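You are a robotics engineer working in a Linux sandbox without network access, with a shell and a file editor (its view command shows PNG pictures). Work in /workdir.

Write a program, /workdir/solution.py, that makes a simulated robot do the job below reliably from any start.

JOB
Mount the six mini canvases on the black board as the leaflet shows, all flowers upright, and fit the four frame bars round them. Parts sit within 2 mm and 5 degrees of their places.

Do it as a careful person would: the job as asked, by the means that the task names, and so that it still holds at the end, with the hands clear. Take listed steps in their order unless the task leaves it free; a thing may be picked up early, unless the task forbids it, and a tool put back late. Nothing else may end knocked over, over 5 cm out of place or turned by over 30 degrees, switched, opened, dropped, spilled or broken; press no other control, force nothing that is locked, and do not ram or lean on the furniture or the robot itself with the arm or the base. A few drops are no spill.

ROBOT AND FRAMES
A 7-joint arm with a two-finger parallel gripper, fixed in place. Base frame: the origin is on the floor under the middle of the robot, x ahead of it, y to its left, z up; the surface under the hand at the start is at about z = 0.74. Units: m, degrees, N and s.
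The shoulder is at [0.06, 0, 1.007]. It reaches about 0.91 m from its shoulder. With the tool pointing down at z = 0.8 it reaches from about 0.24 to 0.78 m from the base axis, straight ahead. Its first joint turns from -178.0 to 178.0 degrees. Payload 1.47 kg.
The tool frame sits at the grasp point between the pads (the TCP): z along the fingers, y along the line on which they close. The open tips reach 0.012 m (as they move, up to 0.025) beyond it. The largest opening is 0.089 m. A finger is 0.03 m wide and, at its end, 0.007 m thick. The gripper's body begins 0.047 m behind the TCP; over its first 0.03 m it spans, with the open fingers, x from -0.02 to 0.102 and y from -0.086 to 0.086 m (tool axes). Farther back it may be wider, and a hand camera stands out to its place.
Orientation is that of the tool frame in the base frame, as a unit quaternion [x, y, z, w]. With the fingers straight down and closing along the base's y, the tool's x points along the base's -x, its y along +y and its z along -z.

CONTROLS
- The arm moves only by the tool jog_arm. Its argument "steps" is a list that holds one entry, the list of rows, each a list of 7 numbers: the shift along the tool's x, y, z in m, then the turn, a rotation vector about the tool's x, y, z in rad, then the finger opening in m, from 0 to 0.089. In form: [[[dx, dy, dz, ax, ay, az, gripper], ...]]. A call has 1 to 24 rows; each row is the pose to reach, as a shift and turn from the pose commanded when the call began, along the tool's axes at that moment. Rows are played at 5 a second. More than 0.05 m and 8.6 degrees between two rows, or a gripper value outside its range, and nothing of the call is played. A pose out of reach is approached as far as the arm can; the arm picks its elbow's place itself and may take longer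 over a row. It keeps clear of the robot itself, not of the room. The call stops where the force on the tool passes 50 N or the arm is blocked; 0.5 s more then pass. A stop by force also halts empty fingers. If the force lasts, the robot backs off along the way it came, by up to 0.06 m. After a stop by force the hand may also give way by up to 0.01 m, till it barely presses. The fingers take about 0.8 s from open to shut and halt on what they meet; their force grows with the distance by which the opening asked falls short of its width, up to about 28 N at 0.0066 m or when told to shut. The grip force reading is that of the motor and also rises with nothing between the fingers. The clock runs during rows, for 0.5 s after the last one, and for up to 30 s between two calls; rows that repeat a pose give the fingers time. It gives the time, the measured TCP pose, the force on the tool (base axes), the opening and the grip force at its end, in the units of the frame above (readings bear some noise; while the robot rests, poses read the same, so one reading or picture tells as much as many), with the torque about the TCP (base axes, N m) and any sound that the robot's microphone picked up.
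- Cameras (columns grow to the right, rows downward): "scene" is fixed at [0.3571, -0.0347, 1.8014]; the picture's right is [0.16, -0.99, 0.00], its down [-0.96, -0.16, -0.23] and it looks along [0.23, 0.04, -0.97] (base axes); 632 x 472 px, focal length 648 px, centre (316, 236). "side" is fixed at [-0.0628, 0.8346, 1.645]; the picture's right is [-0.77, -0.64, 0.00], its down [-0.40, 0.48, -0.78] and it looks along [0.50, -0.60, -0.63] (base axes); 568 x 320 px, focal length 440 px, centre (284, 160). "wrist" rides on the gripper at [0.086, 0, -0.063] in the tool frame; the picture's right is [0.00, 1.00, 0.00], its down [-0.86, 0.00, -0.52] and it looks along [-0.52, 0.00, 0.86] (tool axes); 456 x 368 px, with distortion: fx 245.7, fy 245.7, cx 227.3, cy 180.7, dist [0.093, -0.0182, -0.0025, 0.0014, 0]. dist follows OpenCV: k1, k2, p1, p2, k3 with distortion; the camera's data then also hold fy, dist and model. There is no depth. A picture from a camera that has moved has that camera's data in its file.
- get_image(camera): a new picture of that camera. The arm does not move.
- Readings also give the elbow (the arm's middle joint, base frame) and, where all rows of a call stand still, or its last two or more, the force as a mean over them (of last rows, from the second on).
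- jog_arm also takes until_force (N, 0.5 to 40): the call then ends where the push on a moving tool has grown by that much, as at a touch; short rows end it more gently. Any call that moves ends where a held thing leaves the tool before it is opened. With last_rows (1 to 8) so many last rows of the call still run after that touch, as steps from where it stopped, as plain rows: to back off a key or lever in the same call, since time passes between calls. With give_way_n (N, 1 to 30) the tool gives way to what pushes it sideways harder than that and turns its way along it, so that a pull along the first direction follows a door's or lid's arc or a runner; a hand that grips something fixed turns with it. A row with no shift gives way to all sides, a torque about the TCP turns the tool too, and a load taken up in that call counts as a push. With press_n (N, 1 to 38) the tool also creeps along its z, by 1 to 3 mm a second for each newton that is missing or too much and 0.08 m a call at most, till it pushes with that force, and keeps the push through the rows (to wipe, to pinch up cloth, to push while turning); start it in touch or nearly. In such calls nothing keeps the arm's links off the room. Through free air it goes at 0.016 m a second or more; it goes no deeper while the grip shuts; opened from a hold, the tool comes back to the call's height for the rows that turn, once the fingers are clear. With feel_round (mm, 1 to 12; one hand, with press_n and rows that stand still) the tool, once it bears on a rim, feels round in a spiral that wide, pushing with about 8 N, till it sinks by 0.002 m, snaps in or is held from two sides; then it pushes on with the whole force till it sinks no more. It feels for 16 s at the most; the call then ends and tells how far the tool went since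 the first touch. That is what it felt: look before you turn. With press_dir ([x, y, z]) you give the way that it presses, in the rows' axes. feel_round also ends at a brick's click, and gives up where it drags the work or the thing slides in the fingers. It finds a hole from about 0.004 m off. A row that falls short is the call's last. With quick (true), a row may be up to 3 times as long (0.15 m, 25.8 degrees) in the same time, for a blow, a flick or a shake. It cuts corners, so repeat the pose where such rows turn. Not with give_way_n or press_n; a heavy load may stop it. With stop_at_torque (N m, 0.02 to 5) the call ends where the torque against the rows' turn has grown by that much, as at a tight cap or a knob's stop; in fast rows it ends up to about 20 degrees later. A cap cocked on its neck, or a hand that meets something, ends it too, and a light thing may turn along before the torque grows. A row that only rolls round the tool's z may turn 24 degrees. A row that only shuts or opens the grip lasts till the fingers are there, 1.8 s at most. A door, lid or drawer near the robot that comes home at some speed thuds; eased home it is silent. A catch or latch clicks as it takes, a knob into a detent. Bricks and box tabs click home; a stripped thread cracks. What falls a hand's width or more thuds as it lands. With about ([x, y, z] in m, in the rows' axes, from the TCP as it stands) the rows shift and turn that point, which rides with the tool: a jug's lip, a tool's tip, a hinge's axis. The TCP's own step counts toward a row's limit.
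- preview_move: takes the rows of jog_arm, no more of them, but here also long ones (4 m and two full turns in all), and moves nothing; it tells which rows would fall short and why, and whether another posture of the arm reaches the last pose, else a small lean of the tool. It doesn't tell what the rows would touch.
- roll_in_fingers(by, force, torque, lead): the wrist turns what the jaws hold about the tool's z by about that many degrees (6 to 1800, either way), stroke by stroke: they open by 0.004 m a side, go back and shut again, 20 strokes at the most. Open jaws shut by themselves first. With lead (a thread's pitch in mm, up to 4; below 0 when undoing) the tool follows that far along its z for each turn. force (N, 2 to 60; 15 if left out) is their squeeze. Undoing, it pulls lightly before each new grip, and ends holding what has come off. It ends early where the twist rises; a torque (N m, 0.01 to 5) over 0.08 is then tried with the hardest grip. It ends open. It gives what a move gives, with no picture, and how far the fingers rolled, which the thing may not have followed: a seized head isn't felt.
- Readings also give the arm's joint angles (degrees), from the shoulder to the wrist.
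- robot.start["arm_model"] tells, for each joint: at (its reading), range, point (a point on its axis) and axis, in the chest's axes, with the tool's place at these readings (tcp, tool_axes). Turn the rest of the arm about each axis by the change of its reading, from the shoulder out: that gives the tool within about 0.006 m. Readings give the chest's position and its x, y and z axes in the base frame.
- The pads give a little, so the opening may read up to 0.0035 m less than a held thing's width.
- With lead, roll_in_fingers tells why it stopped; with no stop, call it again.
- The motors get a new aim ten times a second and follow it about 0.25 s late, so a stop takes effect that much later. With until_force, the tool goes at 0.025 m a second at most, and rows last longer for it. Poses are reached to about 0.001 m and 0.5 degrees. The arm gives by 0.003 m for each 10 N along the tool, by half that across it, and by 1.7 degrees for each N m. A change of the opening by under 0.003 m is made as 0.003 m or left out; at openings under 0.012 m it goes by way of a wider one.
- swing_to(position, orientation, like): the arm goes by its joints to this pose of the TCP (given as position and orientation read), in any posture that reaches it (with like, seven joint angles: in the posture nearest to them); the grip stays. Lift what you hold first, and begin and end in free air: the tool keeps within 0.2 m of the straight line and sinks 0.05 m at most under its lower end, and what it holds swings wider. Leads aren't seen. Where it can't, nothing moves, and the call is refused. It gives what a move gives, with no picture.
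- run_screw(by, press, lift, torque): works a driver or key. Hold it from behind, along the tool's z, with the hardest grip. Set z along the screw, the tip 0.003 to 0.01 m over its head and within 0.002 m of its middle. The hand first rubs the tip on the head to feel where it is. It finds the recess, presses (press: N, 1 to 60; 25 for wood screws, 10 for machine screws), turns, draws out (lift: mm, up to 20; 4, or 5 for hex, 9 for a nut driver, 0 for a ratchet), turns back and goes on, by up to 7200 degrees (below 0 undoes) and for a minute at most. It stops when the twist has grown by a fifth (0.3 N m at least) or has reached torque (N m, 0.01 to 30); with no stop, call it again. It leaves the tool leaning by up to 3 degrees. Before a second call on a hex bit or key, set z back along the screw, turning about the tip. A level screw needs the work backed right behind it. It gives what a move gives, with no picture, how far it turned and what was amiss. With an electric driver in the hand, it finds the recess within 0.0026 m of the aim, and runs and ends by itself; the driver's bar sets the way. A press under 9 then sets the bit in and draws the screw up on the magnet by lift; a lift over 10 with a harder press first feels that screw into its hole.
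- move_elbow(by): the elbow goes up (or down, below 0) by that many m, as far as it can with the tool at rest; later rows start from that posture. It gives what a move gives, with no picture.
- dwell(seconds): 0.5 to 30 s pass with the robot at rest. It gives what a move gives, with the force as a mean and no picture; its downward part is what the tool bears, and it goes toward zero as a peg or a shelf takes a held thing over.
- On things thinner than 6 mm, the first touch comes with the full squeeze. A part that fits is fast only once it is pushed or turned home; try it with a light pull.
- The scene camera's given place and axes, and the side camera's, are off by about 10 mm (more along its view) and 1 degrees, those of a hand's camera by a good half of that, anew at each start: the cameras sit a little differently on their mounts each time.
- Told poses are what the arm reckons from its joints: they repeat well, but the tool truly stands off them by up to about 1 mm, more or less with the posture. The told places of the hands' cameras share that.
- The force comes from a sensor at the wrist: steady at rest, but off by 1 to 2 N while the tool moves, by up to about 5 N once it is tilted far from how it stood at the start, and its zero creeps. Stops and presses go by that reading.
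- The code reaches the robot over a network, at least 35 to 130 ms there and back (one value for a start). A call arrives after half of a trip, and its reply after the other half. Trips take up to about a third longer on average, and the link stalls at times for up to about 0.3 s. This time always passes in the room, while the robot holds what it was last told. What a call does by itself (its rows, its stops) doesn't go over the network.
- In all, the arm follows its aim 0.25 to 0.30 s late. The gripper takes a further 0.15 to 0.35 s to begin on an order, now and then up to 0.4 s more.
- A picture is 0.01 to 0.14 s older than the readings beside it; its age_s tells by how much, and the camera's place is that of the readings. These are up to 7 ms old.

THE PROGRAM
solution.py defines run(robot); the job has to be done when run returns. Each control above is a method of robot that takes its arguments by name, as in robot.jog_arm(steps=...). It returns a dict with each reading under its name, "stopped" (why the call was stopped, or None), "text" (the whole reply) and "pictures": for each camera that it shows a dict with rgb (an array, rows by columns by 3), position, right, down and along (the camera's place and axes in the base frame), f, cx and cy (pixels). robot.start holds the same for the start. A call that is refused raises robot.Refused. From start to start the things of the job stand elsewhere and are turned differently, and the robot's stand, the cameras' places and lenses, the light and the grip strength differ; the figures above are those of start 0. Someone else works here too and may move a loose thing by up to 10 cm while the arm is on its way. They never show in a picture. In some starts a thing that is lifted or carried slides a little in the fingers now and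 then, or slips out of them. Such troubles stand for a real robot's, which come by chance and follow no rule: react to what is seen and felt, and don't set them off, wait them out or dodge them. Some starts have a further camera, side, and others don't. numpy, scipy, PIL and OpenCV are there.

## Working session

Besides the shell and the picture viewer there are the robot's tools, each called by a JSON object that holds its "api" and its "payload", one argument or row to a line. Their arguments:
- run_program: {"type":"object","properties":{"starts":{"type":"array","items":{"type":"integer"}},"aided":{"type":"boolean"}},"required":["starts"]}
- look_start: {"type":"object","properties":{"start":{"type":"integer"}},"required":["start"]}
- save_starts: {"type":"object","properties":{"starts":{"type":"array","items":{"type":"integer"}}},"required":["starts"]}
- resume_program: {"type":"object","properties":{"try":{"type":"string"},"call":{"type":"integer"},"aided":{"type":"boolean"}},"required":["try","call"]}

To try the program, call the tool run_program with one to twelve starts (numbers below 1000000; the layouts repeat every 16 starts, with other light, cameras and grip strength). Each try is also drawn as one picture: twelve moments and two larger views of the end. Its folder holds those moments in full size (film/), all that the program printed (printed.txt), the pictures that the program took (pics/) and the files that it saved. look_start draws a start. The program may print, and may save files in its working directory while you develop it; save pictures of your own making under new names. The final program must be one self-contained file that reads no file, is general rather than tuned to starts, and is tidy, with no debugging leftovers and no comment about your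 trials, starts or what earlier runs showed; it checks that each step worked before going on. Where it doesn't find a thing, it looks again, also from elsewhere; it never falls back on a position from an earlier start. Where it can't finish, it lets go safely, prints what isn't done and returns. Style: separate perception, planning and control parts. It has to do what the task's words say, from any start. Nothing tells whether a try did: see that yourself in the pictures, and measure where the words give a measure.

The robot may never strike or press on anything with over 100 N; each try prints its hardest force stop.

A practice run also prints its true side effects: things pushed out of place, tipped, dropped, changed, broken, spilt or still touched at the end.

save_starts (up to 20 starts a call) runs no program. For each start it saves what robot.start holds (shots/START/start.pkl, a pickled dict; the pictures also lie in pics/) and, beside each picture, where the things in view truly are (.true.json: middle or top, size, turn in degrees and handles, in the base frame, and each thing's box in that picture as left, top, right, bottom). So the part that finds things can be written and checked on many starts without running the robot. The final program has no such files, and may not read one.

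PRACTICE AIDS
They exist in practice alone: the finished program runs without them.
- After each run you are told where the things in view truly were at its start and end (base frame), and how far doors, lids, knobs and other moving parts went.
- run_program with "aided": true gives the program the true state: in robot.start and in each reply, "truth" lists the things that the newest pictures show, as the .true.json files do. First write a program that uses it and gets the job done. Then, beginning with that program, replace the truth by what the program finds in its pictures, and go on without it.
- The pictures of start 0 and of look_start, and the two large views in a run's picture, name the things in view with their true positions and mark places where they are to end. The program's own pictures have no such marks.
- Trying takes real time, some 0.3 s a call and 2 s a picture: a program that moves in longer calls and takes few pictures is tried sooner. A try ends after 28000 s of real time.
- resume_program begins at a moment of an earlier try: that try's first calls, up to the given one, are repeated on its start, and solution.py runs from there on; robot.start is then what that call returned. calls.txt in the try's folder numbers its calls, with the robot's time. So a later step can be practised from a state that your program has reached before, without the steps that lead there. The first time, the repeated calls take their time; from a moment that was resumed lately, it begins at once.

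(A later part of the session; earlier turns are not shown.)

View /workdir/runs/002_start9/pics/000_scene.png

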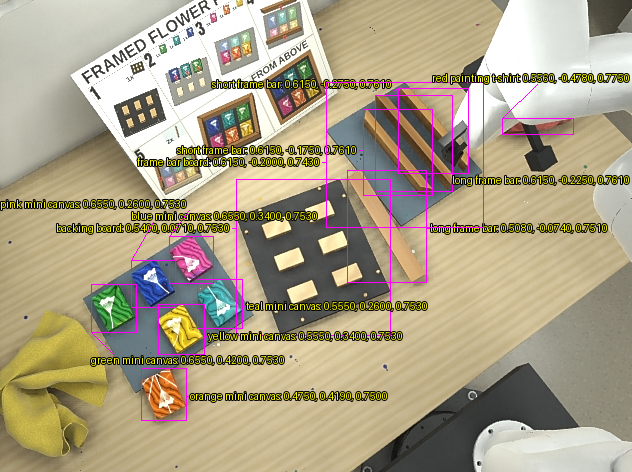

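```bash
mkdir -p /workdir/dev; cd /workdir; cat > dev/base0.py <<'EOF'
import numpy as np, cv2, pickle, time
from scipy.spatial.transform import Rotation as Rot

def down(yaw, pitch=0.0, roll=0.0):
    """tool x along heading yaw; pitch about the tool's y"""
    return (Rot.from_euler('z', yaw, degrees=True)*Rot.from_euler('x',180,degrees=True)*Rot.from_euler('y',pitch,degrees=True)*Rot.from_euler('x',roll,degrees=True)).as_matrix()

class Arm:
    def __init__(s, robot):
        s.r=robot; s.last=robot.start
        s.p=np.array(s.last['position']); s.R=Rot.from_quat(s.last['orientation']).as_matrix(); s.g=0.089
        s.n=0
    def take(s,rep):
        s.last=rep
        return rep
    def sync(s):
        s.p=np.array(s.last['position']); s.R=Rot.from_quat(s.last['orientation']).as_matrix()
    def move(s,p=None,R=None,g=None,step=0.045,hold=0,**kw):
        p=s.p if p is None else np.array(p,float); R=s.R if R is None else R; g=s.g if g is None else g
        while True:
            d=s.R.T@(p-s.p); rv=Rot.from_matrix(s.R.T@R).as_rotvec()
            n=max(1,int(np.ceil(np.linalg.norm(d)/step)),int(np.ceil(np.degrees(np.linalg.norm(rv))/8)))
            m=min(n,24-hold)
            rows=[[*(d*(i+1)/n),*(rv*(i+1)/n),g] for i in range(m)]
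            rows+= [rows[-1]]*hold
            rep=s.take(s.r.jog_arm(steps=[[[float(v) for v in r] for r in rows]],**kw))
            s.p=s.p+s.R@d*m/n; s.R=s.R@Rot.from_rotvec(rv*m/n).as_matrix(); s.g=g
            if rep['stopped']:
                print('stopped',rep['stopped']); s.sync(); return rep
            if m==n: break
        e=np.array(rep['position'])-s.p
        if np.linalg.norm(e)>0.004: print('short',e,rep['text']); s.sync()
        return rep
    def swing(s,p,R,like=None):
        kw={} if like is None else dict(like=like)
        rep=s.take(s.r.swing_to(position=[float(v) for v in p],orientation=[float(v) for v in Rot.from_matrix(R).as_quat()],**kw))
        s.sync(); return rep
    def pic(s,cam='wrist',tag=''):
        rep=s.r.get_image(camera=cam); s.n+=1
        pickle.dump(dict(rep=dict(rep),last={k:v for k,v in s.last.items() if k!='pictures'}),open(f'p{s.n:03d}_{cam}_{tag}.pkl','wb'))
        return rep['pictures'][cam]
CAM_P=np.array([0.086,0,-0.063]); CAM_A=np.array([-0.518,0,0.855])
def view(target,dist,R):
    return np.array(target)-R@(CAM_A*dist+CAM_P)
EOF
cat dev/base0.py > solution.py; cat >> solution.py <<'EOF'
def run(robot):
    a=Arm(robot)
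    print(robot.start.keys(), dir(robot))
    R=down(180,-30)
    rep=a.move([0.55,0.0,0.98],R); print(rep['text'], rep.keys(), rep.get('pictures',{}).keys())
    a.pic()
    for y in (0.12,0.0,-0.12):
        for z in (0.98,0.88):
            rep=a.move([0.74 if z>0.9 else 0.70,y+0.02,z],down(180,-25)); print(rep['position'],rep['joint angles']); a.pic()
    a.move([0.55,0.0,0.98],down(180,0))
    rep=a.swing([0.55,0.0,0.98],down(0),like=[0,10,0,90,0,80,0]); print(rep['text'])
    for t,d,R in [([0.604,0.009,0.755],0.25,down(0,31)),([0.604,0.009,0.755],0.25,down(0,0)),([0.55,0.05,0.755],0.15,down(0,31)),([0.55,0.05,0.755],0.15,down(0,0)),([0.55,0.05,0.755],0.15,down(90,0)),
                  ([0.6,0.3,0.76],0.2,down(0,31)),([0.6,0.3,0.76],0.2,down(90,0)),([0.6,-0.25,0.76],0.25,down(0,31)),([0.6,-0.25,0.76],0.25,down(-90,0)),([0.5,-0.25,0.76],0.17,down(-90,0))]:
        rep=a.move(view(t,d,R),R); print(rep['position'],rep['joint angles']); a.pic()
    print(robot.get_image(camera='wrist').keys())
EOF
```

```text
(no output)
```

{"api": "run_program", "payload": {
  "starts": [0],
  "aided": true
}}

```text
start 0: the program ran to its end; ended at 43 s after 37 calls; force stops 0; side effects: none; picture: runs/003_start0/film.png
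truly, at the start (base frame, m): backing board middle [0.604, 0.009, 0.753], turned -176.0 degrees; blue mini canvas middle [0.66, 0.301, 0.753], turned -88.0 degrees; teal mini canvas middle [0.516, 0.218, 0.753], turned -87.0 degrees; green mini canvas middle [0.657, 0.381, 0.753], turned -90.0 degrees; yellow mini canvas middle [0.551, 0.297, 0.753], turned -112.0 degrees; orange mini canvas middle [0.557, 0.378, 0.753], turned 90.0 degrees; pink mini canvas middle [0.699, 0.209, 0.753], turned -156.0 degrees; long frame bar middle [0.575, -0.179, 0.761], turned -176.0 degrees; short frame bar middle [0.606, -0.21, 0.761], turned -177.0 degrees; long frame bar middle [0.608, -0.26, 0.761], turned 3.0 degrees; short frame bar middle [0.593, -0.343, 0.76], turned -161.0 degrees; frame bar board middle [0.607, -0.235, 0.743], turned -87.0 degrees
truly, at the end (base frame, m): backing board middle [0.558, 0.033, 0.753], turned -176.0 degrees; blue mini canvas middle [0.66, 0.301, 0.753], turned -88.0 degrees; teal mini canvas middle [0.516, 0.218, 0.753], turned -87.0 degrees; green mini canvas middle [0.657, 0.381, 0.753], turned -90.0 degrees; yellow mini canvas middle [0.551, 0.297, 0.753], turned -112.0 degrees; orange mini canvas middle [0.557, 0.378, 0.753], turned 90.0 degrees; pink mini canvas middle [0.699, 0.209, 0.753], turned -156.0 degrees; long frame bar middle [0.575, -0.179, 0.761], turned -176.0 degrees; short frame bar middle [0.606, -0.21, 0.761], turned -177.0 degrees; long frame bar middle [0.608, -0.26, 0.761], turned 3.0 degrees; short frame bar middle [0.593, -0.343, 0.76], turned -161.0 degrees; frame bar board middle [0.607, -0.235, 0.743], turned -87.0 degrees; red painting t-shirt middle [0.556, -0.528, 0.775], its own corners (two of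 the hem, then the upper outer ends) [[0.497, -0.553, 0.741], [0.547, -0.506, 0.741], [0.662, -0.539, 0.741], [0.581, -0.568, 0.741]], the middle of its top edge [0.572, -0.55, 0.817], 17% lying open
lass__', '__le__', '__lt__', '__module__', '__ne__', '__new__', '__reduce__', '__reduce_ex__', '__repr__', '__setattr__', '__sizeof__', '__static_attributes__', '__str__', '__subclasshook__', '__weakref__', '_answer', '_n', 'start']
clock: 1.6
position: [0.55, -0.0002, 0.9802]
orientation: [-0.001, 0.966, 0.001, 0.257]
force: [-0.1, 0.1, 0.1]
wrist_torque: [0.0, -0.02, 0.0]
gripper_width: 0.0888
grasp_force: 0.1
joint angles: [-84.4, -57.8, 69.3, 134.5, 76.0, 59.8, 130.1]
elbow: [0.0859, 0.2419, 1.1789]
joints allow a turn about the tool's z of: [40.0, -350.0]
chest position: [0.0001, -0.0002, 1.0069]
chest axes: [[1.0, 0.0, 0.0], [0.0, 1.0, 0.0], [0.0, 0.0, 1.0]] dict_keys(['stopped', 'text', 'clock', 'position', 'orientation', 'force', 'wrist_torque', 'gripper_width', 'grasp_force', 'joint angles', 'elbow', "joints allow a turn about the tool's z of", 'chest position', 'chest axes', 'truth', 'pictures']) dict_keys([])
[0.7392, 0.1397, 0.9797] [-116.5, -63.5, 92.9, 82.9, 71.7, 67.0, 159.7]
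[0.699, 0.14, 0.8794] [-107.5, -67.2, 98.3, 99.6, 80.0, 56.0, 152.4]
[0.7398, 0.0196, 0.979] [-124.8, -60.7, 93.3, 87.4, 74.1, 67.3, 146.2]
[0.6994, 0.0195, 0.8801] [-117.0, -63.6, 98.7, 103.8, 82.9, 56.6, 137.4]
[0.7398, -0.0996, 0.9791] [-138.2, -58.4, 96.3, 85.3, 75.1, 68.5, 135.7]
[0.6995, -0.0995, 0.8792] [-131.2, -61.8, 100.4, 101.6, 84.6, 59.3, 125.2]
clock: 17.9
position: [0.5496, -0.0002, 0.9798]
orientation: [1.0, -0.001, -0.002, 0.001]
force: [0.0, 0.0, 0.2]
wrist_torque: [0.0, -0.01, 0.0]
gripper_width: 0.0888
grasp_force: 0.1
joint angles: [-11.6, 3.6, 11.9, 110.6, -0.9, 66.0, 0.8]
elbow: [0.1299, -0.003, 1.2961]
chest position: [0.0001, -0.0002, 1.0069]
chest axes: [[1.0, 0.0, 0.0], [0.0, 1.0, 0.0], [0.0, 0.0, 1.0]]
[0.5646, 0.0094, 0.9074] [-11.2, -2.4, 12.4, 144.4, 0.2, 7.0, 1.0]
[0.6482, 0.0091, 0.9061] [-8.7, 26.1, 11.6, 92.7, -5.5, 61.7, 4.2]
[0.5096, 0.0509, 0.8071] [60.1, 18.3, -63.8, 150.9, -53.7, -19.4, 58.6]
[0.5421, 0.0499, 0.8213] [8.1, 14.8, -2.3, 124.5, 1.3, 40.4, 4.9]
[0.5507, 0.0427, 0.8211] [-4.5, 16.3, 9.7, 122.7, -4.0, 41.1, -82.6]
[0.5592, 0.3003, 0.8626] [53.0, 18.2, -21.5, 123.0, -37.5, 16.7, 68.0]
[0.6004, 0.3173, 0.8695] [17.2, 36.7, 17.7, 83.6, -11.7, 61.3, -53.1]
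[0.5599, -0.2502, 0.9116] [-24.9, 7.5, -3.3, 127.1, 41.5, 22.6, -63.7]
[0.6014, -0.2931, 0.911] [-10.7, 32.8, -23.6, 83.9, 13.9, 65.9, 53.1]
[0.501, -0.2513, 0.8421] [-5.4, 17.8, -25.5, 118.3, 10.8, 45.7, 52.3]
dict_keys(['stopped', 'text', 'taken', 'truth', 'pictures'])
```

```bash
cd /workdir; ls runs/003_start0 runs/003_start0/pics | head -70; head -c 1500 runs/003_start0/calls.txt; cat > dev/sheet.py <<'EOF'
import sys,cv2,pickle,glob,numpy as np
def load(f):
    if f.endswith('.pkl'):
        d=pickle.load(open(f,'rb'))
        return list(d['rep']['pictures'].values())[0]['rgb'][:,:,::-1].copy()
    return cv2.imread(f)
def sheet(ims,cols,out,scale=1,labels=None):
    ims=[cv2.resize(i,None,fx=scale,fy=scale,interpolation=cv2.INTER_CUBIC if scale>1 else cv2.INTER_AREA) for i in ims]
    h=max(i.shape[0] for i in ims); w=max(i.shape[1] for i in ims)
    rows=(len(ims)+cols-1)//cols
    S=np.zeros((rows*h,cols*w,3),np.uint8)
    for k,i in enumerate(ims):
        if labels: cv2.putText(i,labels[k],(3,14),0,0.5,(0,0,255),1)
        S[k//cols*h:k//cols*h+i.shape[0],k%cols*w:k%cols*w+i.shape[1]]=i
    cv2.imwrite(out,S)
if __name__=='__main__':
    sheet([load(f) for f in sys.argv[4:]],int(sys.argv[2]),sys.argv[1],float(sys.argv[3]),[f.split('/')[-1][:-4] for f in sys.argv[4:]])
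EOF
python3 dev/sheet.py view/a.png 3 1.4 runs/003_start0/p00[1-6]*.pkl; python3 dev/sheet.py view/b.png 3 1.4 runs/003_start0/p00[89]*.pkl runs/003_start0/p01[0-6]*.pkl
```

```text
runs/003_start0:
calls.txt
film
film.png
p001_wrist_.pkl
p002_wrist_.pkl
p003_wrist_.pkl
p004_wrist_.pkl
p005_wrist_.pkl
p006_wrist_.pkl
p007_wrist_.pkl
p008_wrist_.pkl
p009_wrist_.pkl
p010_wrist_.pkl
p011_wrist_.pkl
p012_wrist_.pkl
p013_wrist_.pkl
p014_wrist_.pkl
p015_wrist_.pkl
p016_wrist_.pkl
p017_wrist_.pkl
pics
printed.txt
solution.py

runs/003_start0/pics:
000_scene.json
000_scene.png
000_side.json
000_side.png
000_wrist.json
000_wrist.png
002_wrist.json
002_wrist.png
004_wrist.json
004_wrist.png
007_wrist.json
007_wrist.png
009_wrist.json
009_wrist.png
011_wrist.json
011_wrist.png
014_wrist.json
014_wrist.png
016_wrist.json
016_wrist.png
021_wrist.json
021_wrist.png
023_wrist.json
023_wrist.png
026_wrist.json
026_wrist.png
028_wrist.json
028_wrist.png
031_wrist.json
031_wrist.png
033_wrist.json
033_wrist.png
036_wrist.json
036_wrist.png
038_wrist.json
038_wrist.png
041_wrist.json
041_wrist.png
043_wrist.json
043_wrist.png
044_wrist.json
044_wrist.png
1 1.6 s jog_arm
2 1.7 s get_image
3 3.6 s jog_arm
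4 3.8 s get_image
5 5.2 s jog_arm
6 5.3 s get_image
7 6.7 s jog_arm
8 6.8 s get_image
9 8.1 s jog_arm
10 8.2 s get_image
11 10.4 s jog_arm
12 10.5 s get_image
13 11.7 s jog_arm
14 11.8 s get_image
15 13.5 s jog_arm
16 17.9 s swing_to
17 19.4 s jog_arm
18 19.5 s get_image
19 21.1 s jog_arm
20 21.2 s get_image
21 23.4 s jog_arm
22 23.5 s get_image
23 25.7 s jog_arm
24 25.8 s get_image
25 28.9 s jog_arm
26 29.0 s get_image
27 32.1 s jog_arm
28 32.2 s get_image
29 35.2 s jog_arm
30 35.4 s get_image
31 38.7 s jog_arm
32 38.8 s get_image
33 41.9 s jog_arm
34 42.0 s get_image
35 43.2 s jog_arm
36 43.3 s get_image
37 43.4 s get_image
```

View /workdir/view/a.png

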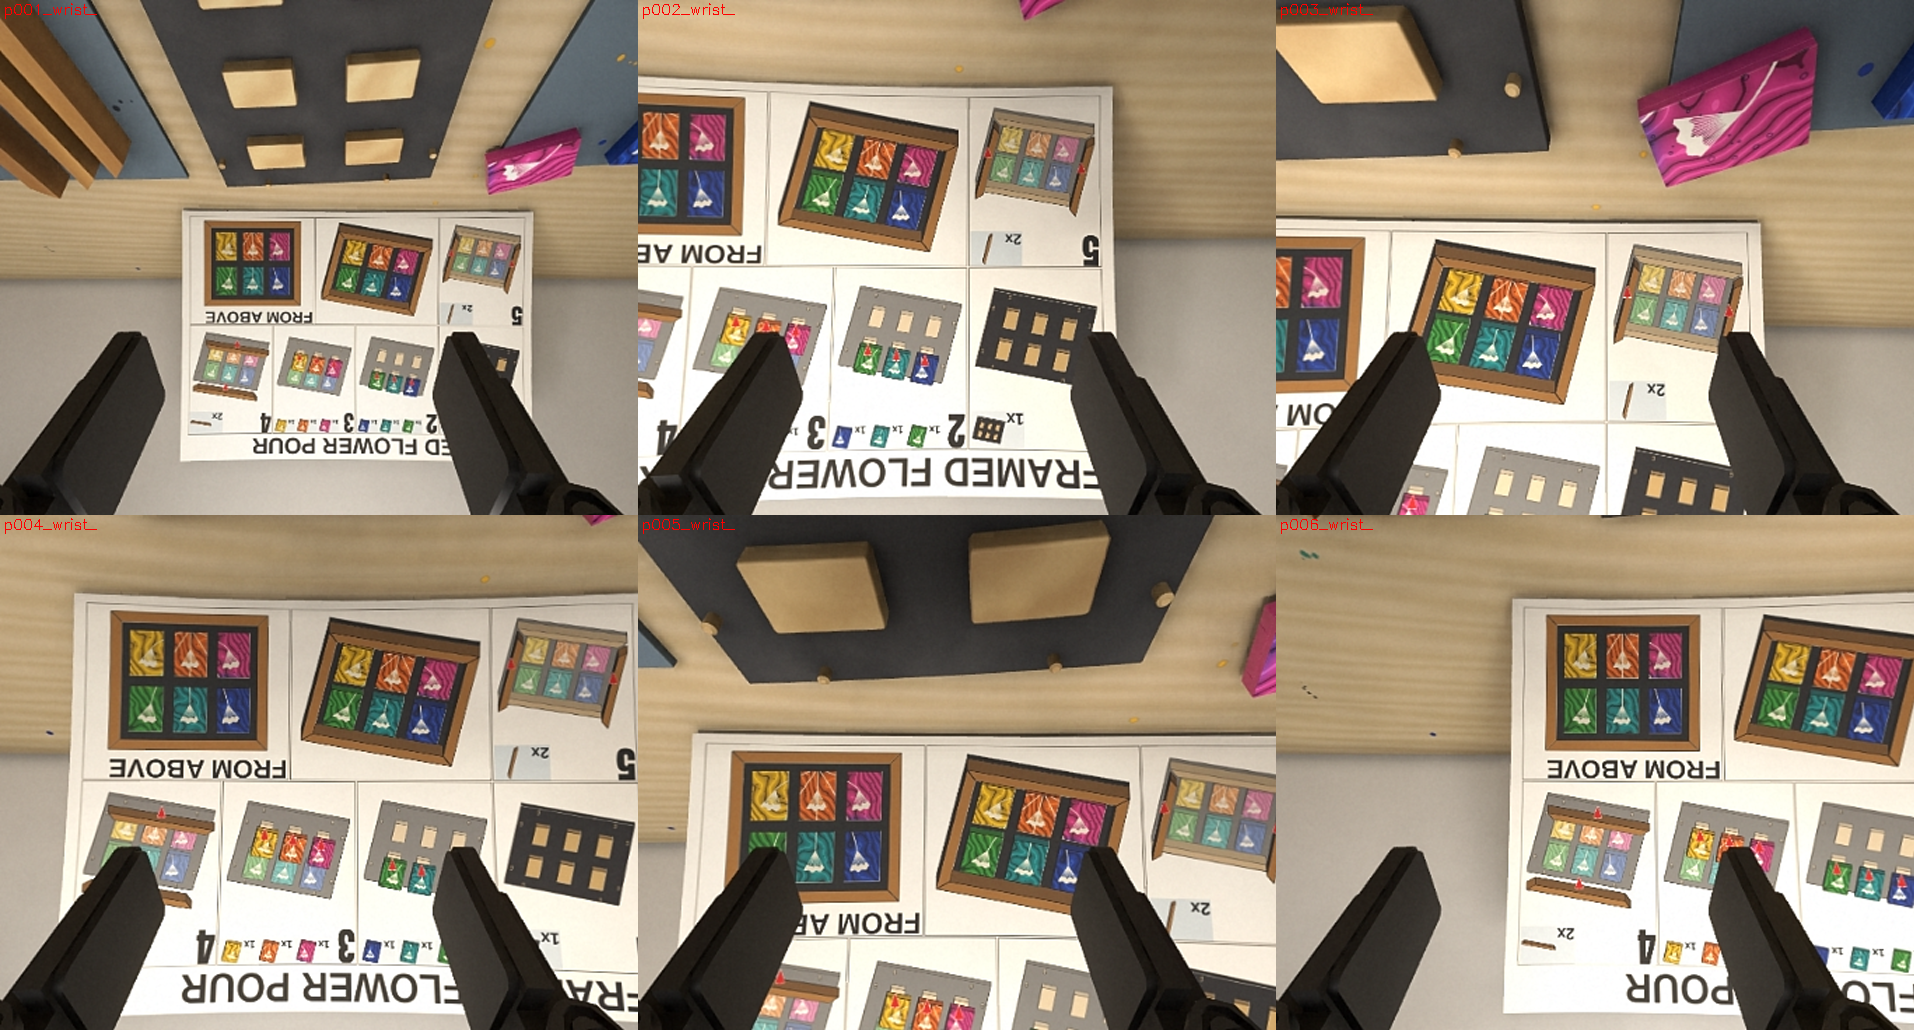

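View /workdir/view/b.png

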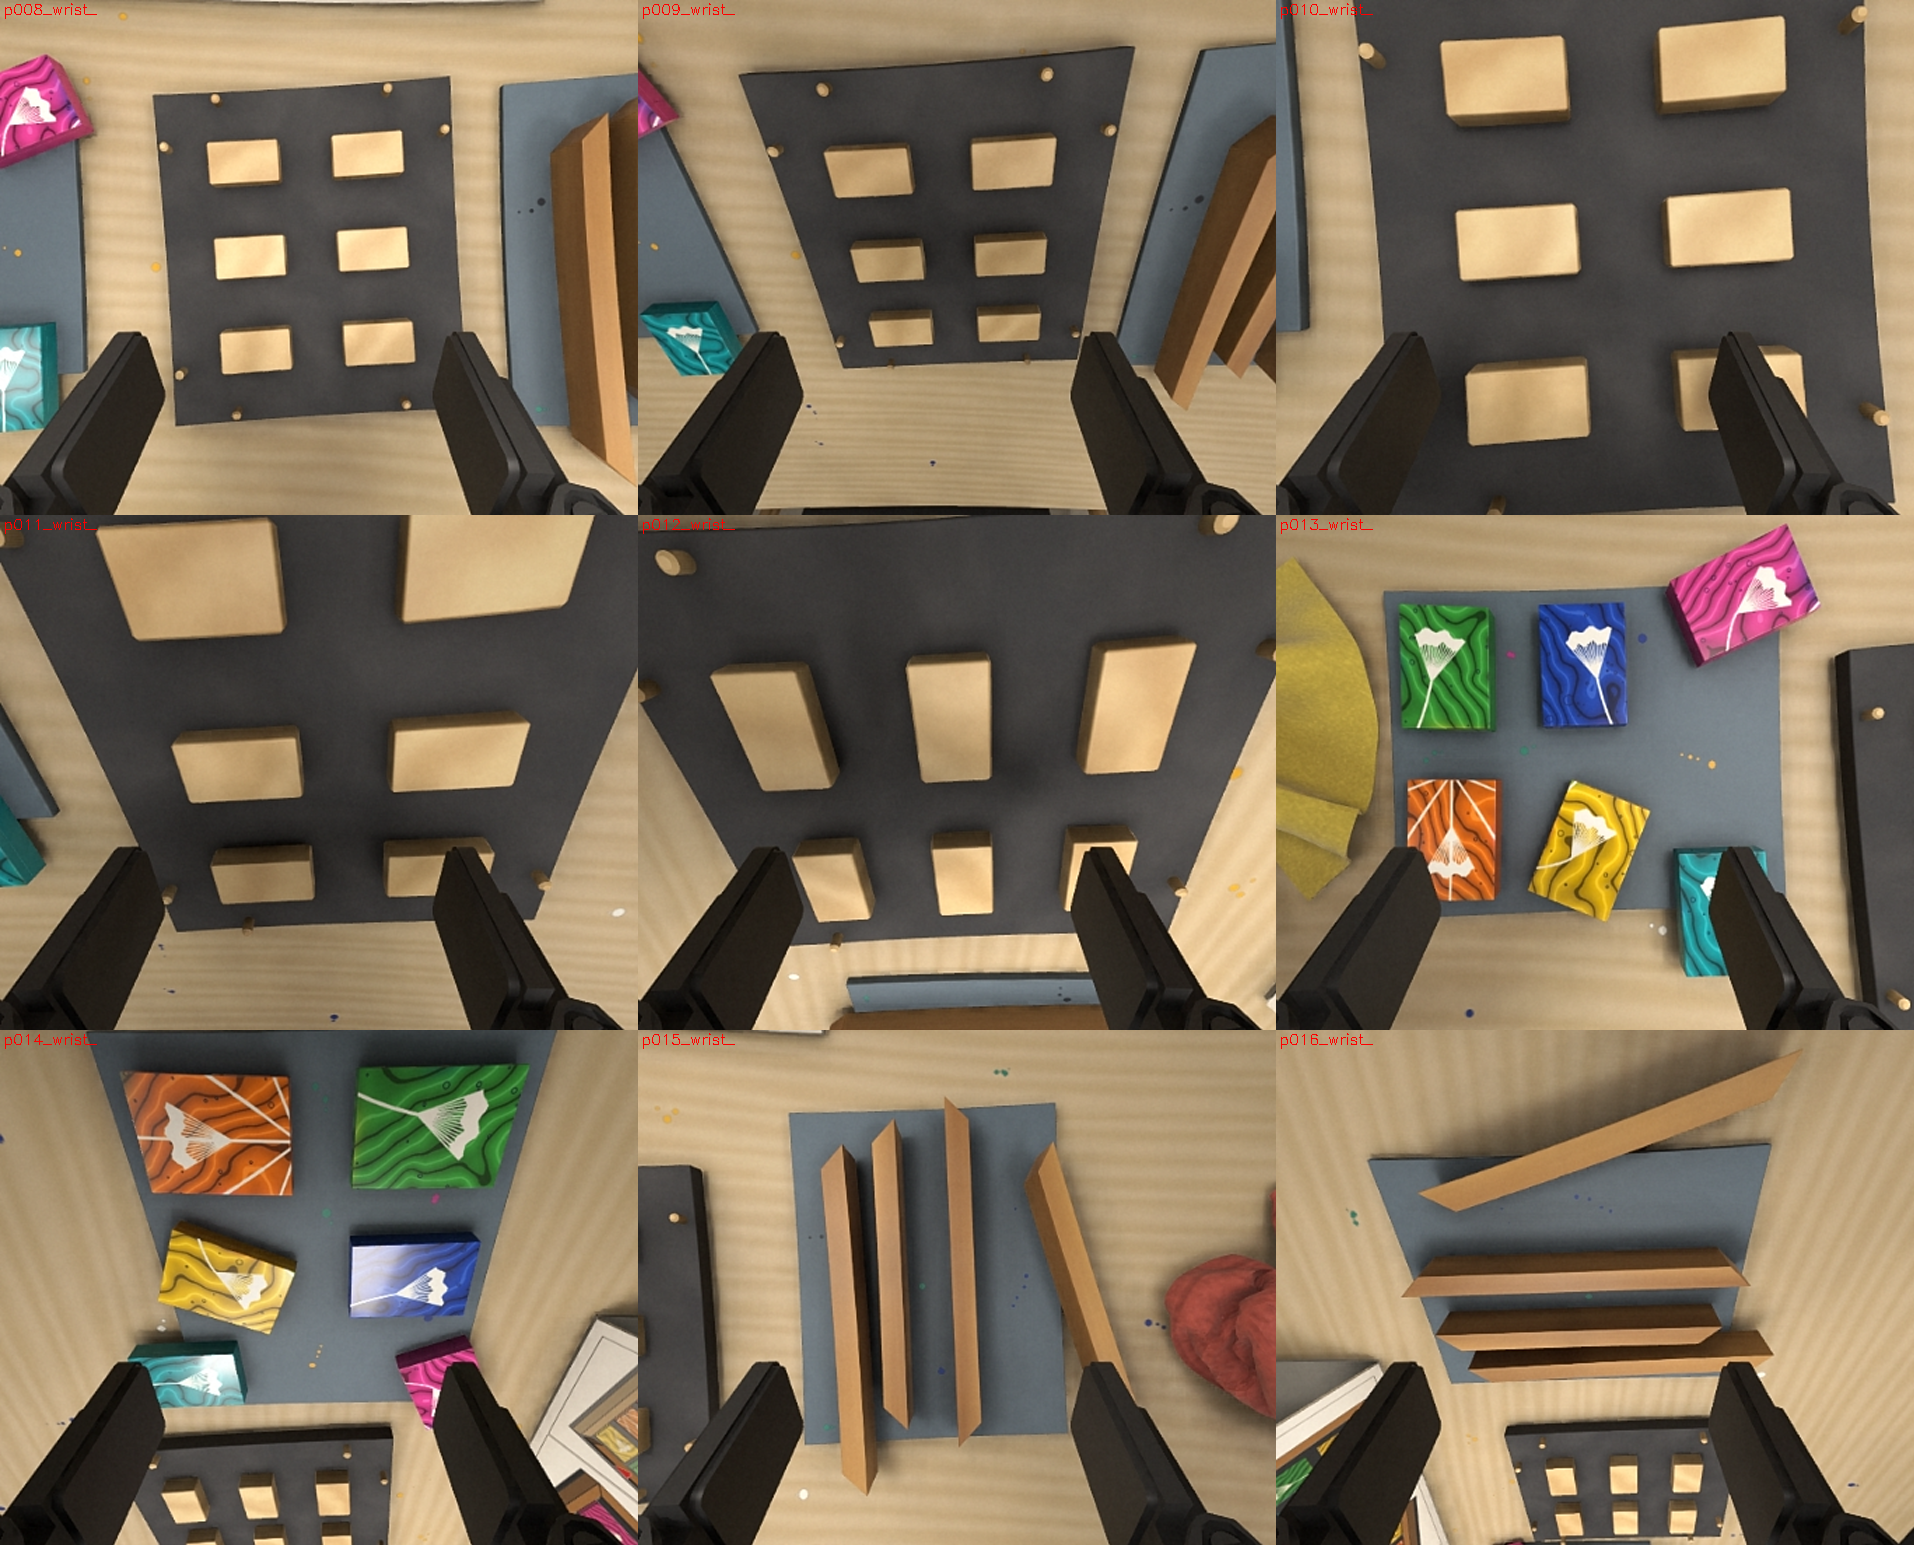

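```bash
cd /workdir; python3 -c "
import sys; sys.path.insert(0,'dev')
from sheet import *
a=load('runs/003_start0/p004_wrist_.pkl')[::-1,::-1]
b=load('runs/003_start0/p002_wrist_.pkl')[::-1,::-1]
c=load('runs/003_start0/p006_wrist_.pkl')[::-1,::-1]
sheet([a[170:320,230:400].copy(),b[170:320,110:280].copy(),b[40:190,110:280].copy(),c[45:195,120:290].copy()],2,'view/a.png',4)
"
```

```text
(no output)
```

View /workdir/view/a.png

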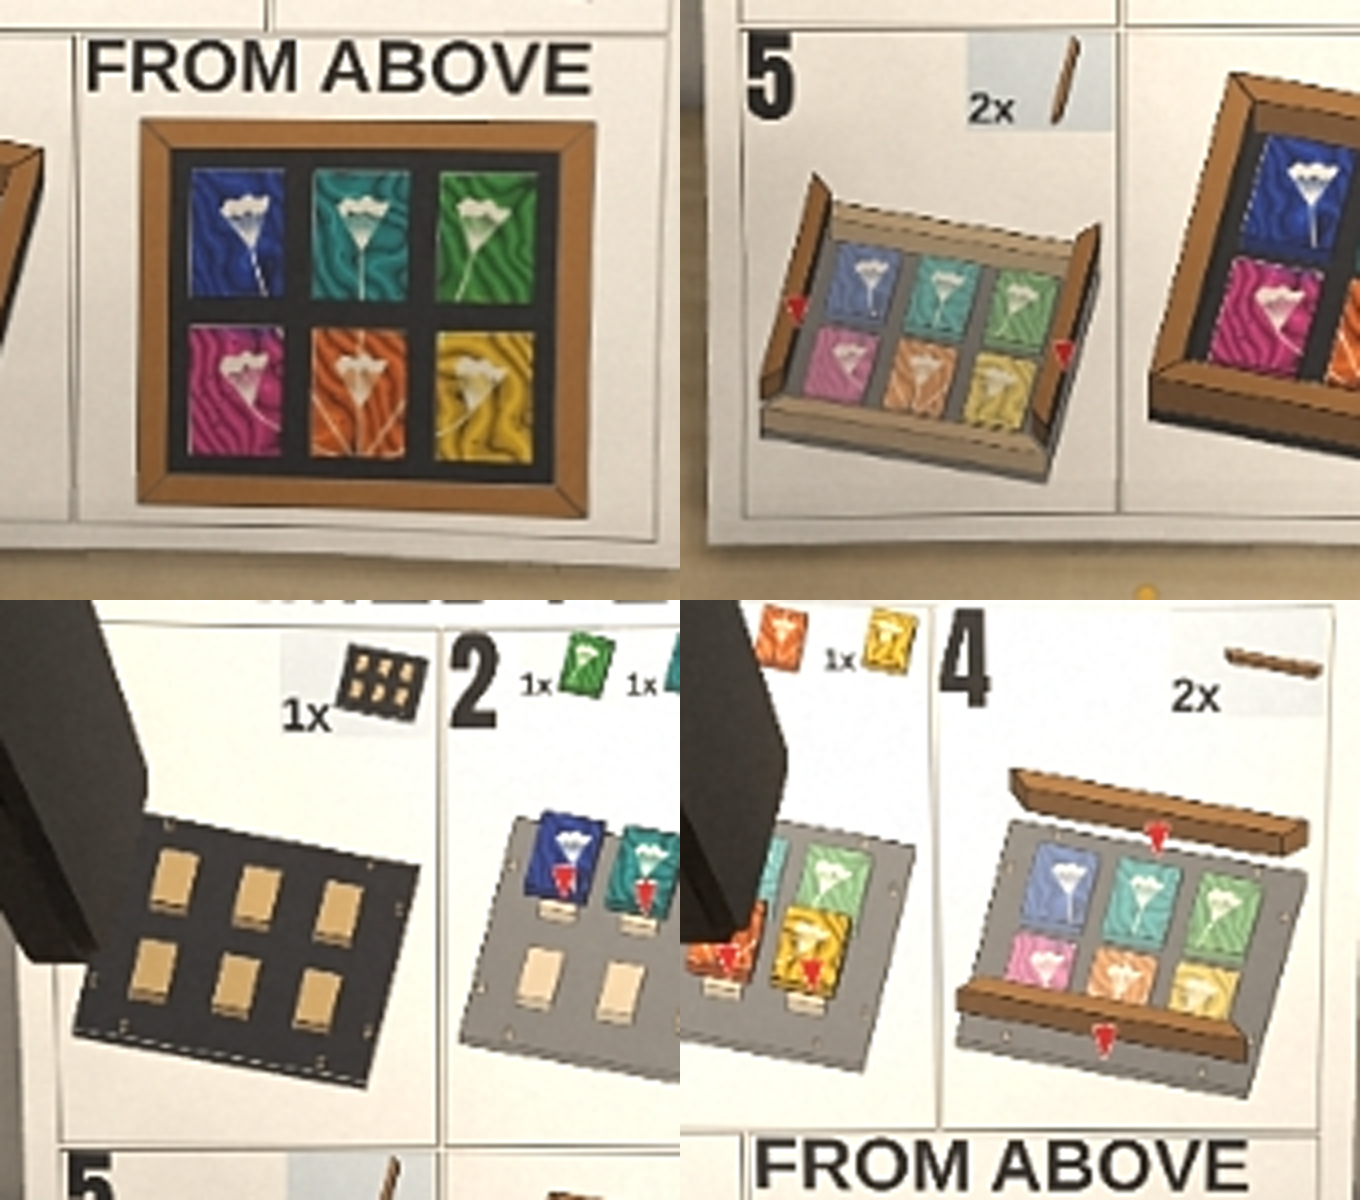

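```bash
cd /workdir; cat dev/base0.py > solution.py; cat >> solution.py <<'EOF'
def run(robot):
    a=Arm(robot)
    rep=a.swing([0.5,0.0,0.98],down(0),like=[0,10,0,90,0,80,0])
    for t,d,R in [([0.508,-0.074,0.75],0.22,down(0,31)),([0.43,-0.065,0.75],0.14,down(90,-15)),([0.43,-0.065,0.75],0.14,down(-90,-15)),([0.58,-0.085,0.75],0.15,down(90,-10)),([0.58,-0.085,0.75],0.15,down(-90,-10))]:
        a.move(a.p+[0,0,0.05])
        rep=a.move(view(t,d,R)+[0,0,0.05],R);rep=a.move(view(t,d,R),R); print(rep['position'],rep['joint angles']); a.pic()
    a.move(a.p+[0,0,0.05])
    a.move([0.40,0.2,0.85],down(0))
    for g in (0.089,0.075,0.06,0.05,0.04,0.03,0.016,0.0):
        a.move([0.40,0.2,0.775],down(0),g=g,hold=4)
        rep=a.move([0.40,0.2,0.745],step=0.002,until_force=3)
        print(g,rep['gripper_width'],rep['position'],rep['force'],rep['stopped']); a.sync()
        a.move([0.40,0.2,0.79],down(0)); a.pic(tag=f'g{g}')
    print(rep['text'])
    a.move([0.45,0.25,0.9],g=0.065)
    a.move([0.555,0.34,0.85],down(0))
    T=[t for t in robot.get_image(camera='wrist')['truth'] if t['name'].startswith('yellow mini')][0]; print(T)
    x,y,_=T['centre']
    a.move([x,y,0.8]); a.pic(); a.move([x,y,0.769],step=0.01); a.pic()
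    rep=a.move(g=0.04,hold=3); print(rep['text'])
    a.move([x,y,0.85]); a.pic()
    a.move([0.45,0.25,1.1])
    cam=robot.start['pictures']['scene']
    P=cam['position']+0.27*cam['along']
    for pitch in (-160,):
        Rr=np.column_stack([cam['down'],cam['right'],-cam['along']])
        print(np.linalg.det(Rr))
        try:
            rep=a.swing(P,Rr); print(rep['text']); a.pic('scene')
        except robot.Refused as e: print(e)
    for k in (0,1):
      Rr=np.column_stack([-cam['along'],cam['right'],-cam['down']]) if k==0 else np.column_stack([cam['right'],cam['along'],-cam['down']])
      Rr[:,0]=np.cross(Rr[:,1],Rr[:,2])
      try:
            rep=a.swing(cam['position']+0.4*cam['along']-0.07*cam['down'],Rr); print(rep['joint angles']); a.pic('scene')
      except robot.Refused as e: print(e)
    a.move(g=0.024,hold=3); a.pic('scene')
EOF
```

```text
(no output)
```

{"api": "run_program", "payload": {
  "starts": [9],
  "aided": true
}}

```text
start 9: the program ran to its end; ended at 99 s after 73 calls; force stops 0; side effects: ff yellow is still touched; picture: runs/004_start9/film.png
truly, at the start (base frame, m): backing board middle [0.54, 0.071, 0.753], turned -13.0 degrees; blue mini canvas middle [0.655, 0.34, 0.753], turned -90.0 degrees; teal mini canvas middle [0.555, 0.26, 0.753], turned 92.0 degrees; green mini canvas middle [0.655, 0.42, 0.753], turned -92.0 degrees; yellow mini canvas middle [0.555, 0.34, 0.753], turned -90.0 degrees; orange mini canvas middle [0.475, 0.419, 0.75], turned 82.0 degrees; pink mini canvas middle [0.655, 0.26, 0.753], turned 92.0 degrees; long frame bar middle [0.508, -0.074, 0.751], turned 174.0 degrees; short frame bar middle [0.615, -0.175, 0.761], turned -180.0 degrees; long frame bar middle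 [0.615, -0.225, 0.761], turned 0.0 degrees; short frame bar middle [0.615, -0.275, 0.761], turned 0.0 degrees; frame bar board middle [0.615, -0.2, 0.743], turned -90.0 degrees; red painting t-shirt middle [0.556, -0.478, 0.775], its own corners (two of the hem, then the upper outer ends) [[0.497, -0.503, 0.741], [0.547, -0.456, 0.741], [0.662, -0.489, 0.741], [0.581, -0.518, 0.741]], the middle of its top edge [0.572, -0.5, 0.817], 17% lying open
truly, at the end (base frame, m): backing board middle [0.54, 0.071, 0.753], turned -13.0 degrees; blue mini canvas middle [0.655, 0.34, 0.753], turned -90.0 degrees; teal mini canvas middle [0.555, 0.26, 0.753], turned 92.0 degrees; green mini canvas middle [0.655, 0.42, 0.753], turned -92.0 degrees; yellow mini canvas middle [0.455, 0.117, 1.392], turned -36.0 degrees; orange mini canvas middle [0.475, 0.419, 0.75], turned 82.0 degrees; pink mini canvas middle [0.655, 0.26, 0.753], turned 92.0 degrees; long frame bar middle [0.508, -0.074, 0.751], turned 174.0 degrees; short frame bar middle [0.615, -0.175, 0.761], turned -180.0 degrees; long frame bar middle [0.615, -0.225, 0.761], turned 0.0 degrees; short frame bar middle [0.615, -0.275, 0.761], turned 0.0 degrees
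as was asked; the commanded pose now lies on the row's line, as far along as the tool got
stopped stopped in row 8: the force on the tool changed by as much as was asked; the commanded pose now lies on the row's line, as far along as the tool got
0.03 0.03 [0.4001, 0.2001, 0.7651] [0.2, -0.3, 0.6] stopped in row 8: the force on the tool changed by as much as was asked; the commanded pose now lies on the row's line, as far along as the tool got
stopped stopped in row 7: the force on the tool changed by as much as was asked; the commanded pose now lies on the row's line, as far along as the tool got
0.016 0.0159 [0.4001, 0.1996, 0.7653] [0.3, 0.4, 0.4] stopped in row 7: the force on the tool changed by as much as was asked; the commanded pose now lies on the row's line, as far along as the tool got
stopped stopped in row 8: the force on the tool changed by as much as was asked; the commanded pose now lies on the row's line, as far along as the tool got
0.0 0.0 [0.4, 0.1998, 0.7644] [0.0, -0.6, 1.1] stopped in row 8: the force on the tool changed by as much as was asked; the commanded pose now lies on the row's line, as far along as the tool got
clock: 79.1
position: [0.4, 0.1998, 0.7644]
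orientation: [1.0, -0.001, 0.0, -0.001]
force: [0.0, -0.6, 1.1]
wrist_torque: [0.09, 0.01, -0.01]
gripper_width: 0.0
grasp_force: 20.4
joint angles: [32.0, 9.7, -1.5, 144.9, 0.7, 25.4, 30.1]
elbow: [0.1459, 0.0522, 1.2872]
joints allow a turn about the tool's z of: [150.0, -250.0]
chest position: [-0.0, -0.0001, 1.0071]
chest axes: [[1.0, 0.0, 0.0], [0.0, 1.0, 0.0], [0.0, 0.0, 1.0]]
stopped in row 8: the force on the tool changed by as much as was asked; the commanded pose now lies on the row's line, as far along as the tool got
{'name': 'yellow mini canvas', 'centre': [0.555, 0.34, 0.753], 'size': [0.05, 0.07, 0.014], 'yaw': -90.0, 'tilt': 0, 'foot_top_z': [0.746, 0.76]}
clock: 87.3
position: [0.5545, 0.3406, 0.7688]
orientation: [1.0, 0.002, 0.001, 0.0]
force: [-0.2, 0.2, 0.9]
mean force: [0.05, 0.32, 0.7]
wrist_torque: [0.08, -0.05, -0.01]
gripper_width: 0.05
grasp_force: 24.4
joint angles: [33.7, 39.3, 1.1, 95.3, -1.0, 45.5, 35.1]
elbow: [0.248, 0.126, 1.201]
joints allow a turn about the tool's z of: [170.0, -240.0]
chest position: [-0.0, -0.0001, 1.0071]
chest axes: [[1.0, 0.0, 0.0], [0.0, 1.0, 0.0], [0.0, 0.0, 1.0]]
0.9999932938099999
it found no way there; nothing moved
[62.3, -30.5, -5.7, 129.0, -112.1, 95.7, 97.1]
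[107.6, -41.5, -34.2, 131.5, -131.4, 117.6, 175.1]
```

```bash
cd /workdir; grep -E "^0\.[0-9]+ " runs/004_start9/printed.txt | cut -c1-70; ls runs/004_start9/*.pkl | wc -l; python3 dev/sheet.py view/a.png 4 1 runs/004_start9/p00[1-6]*.pkl runs/004_start9/p009*.pkl runs/004_start9/p012*.pkl runs/004_start9/p01[3-6]*.pkl;  python3 dev/sheet.py view/b.png 2 1.3 runs/004_start9/p01[7-9]*.pkl
```

```text
0.089 0.0888 [0.4012, 0.2022, 0.7523] [0.6, 0.1, 0.6] stopped in row 1
0.075 0.0747 [0.3994, 0.1999, 0.7571] [0.2, 0.2, 0.6] stopped in row 1
0.06 0.0599 [0.4004, 0.2005, 0.7612] [0.7, 0.2, 1.0] stopped in row 10
0.05 0.05 [0.3997, 0.2, 0.7629] [0.4, 0.1, 0.4] stopped in row 9: the 
0.04 0.04 [0.4001, 0.1996, 0.7641] [-0.1, 0.3, 0.8] stopped in row 8: 
0.03 0.03 [0.4001, 0.2001, 0.7651] [0.2, -0.3, 0.6] stopped in row 8: 
0.016 0.0159 [0.4001, 0.1996, 0.7653] [0.3, 0.4, 0.4] stopped in row 7
0.0 0.0 [0.4, 0.1998, 0.7644] [0.0, -0.6, 1.1] stopped in row 8: the f
19
```

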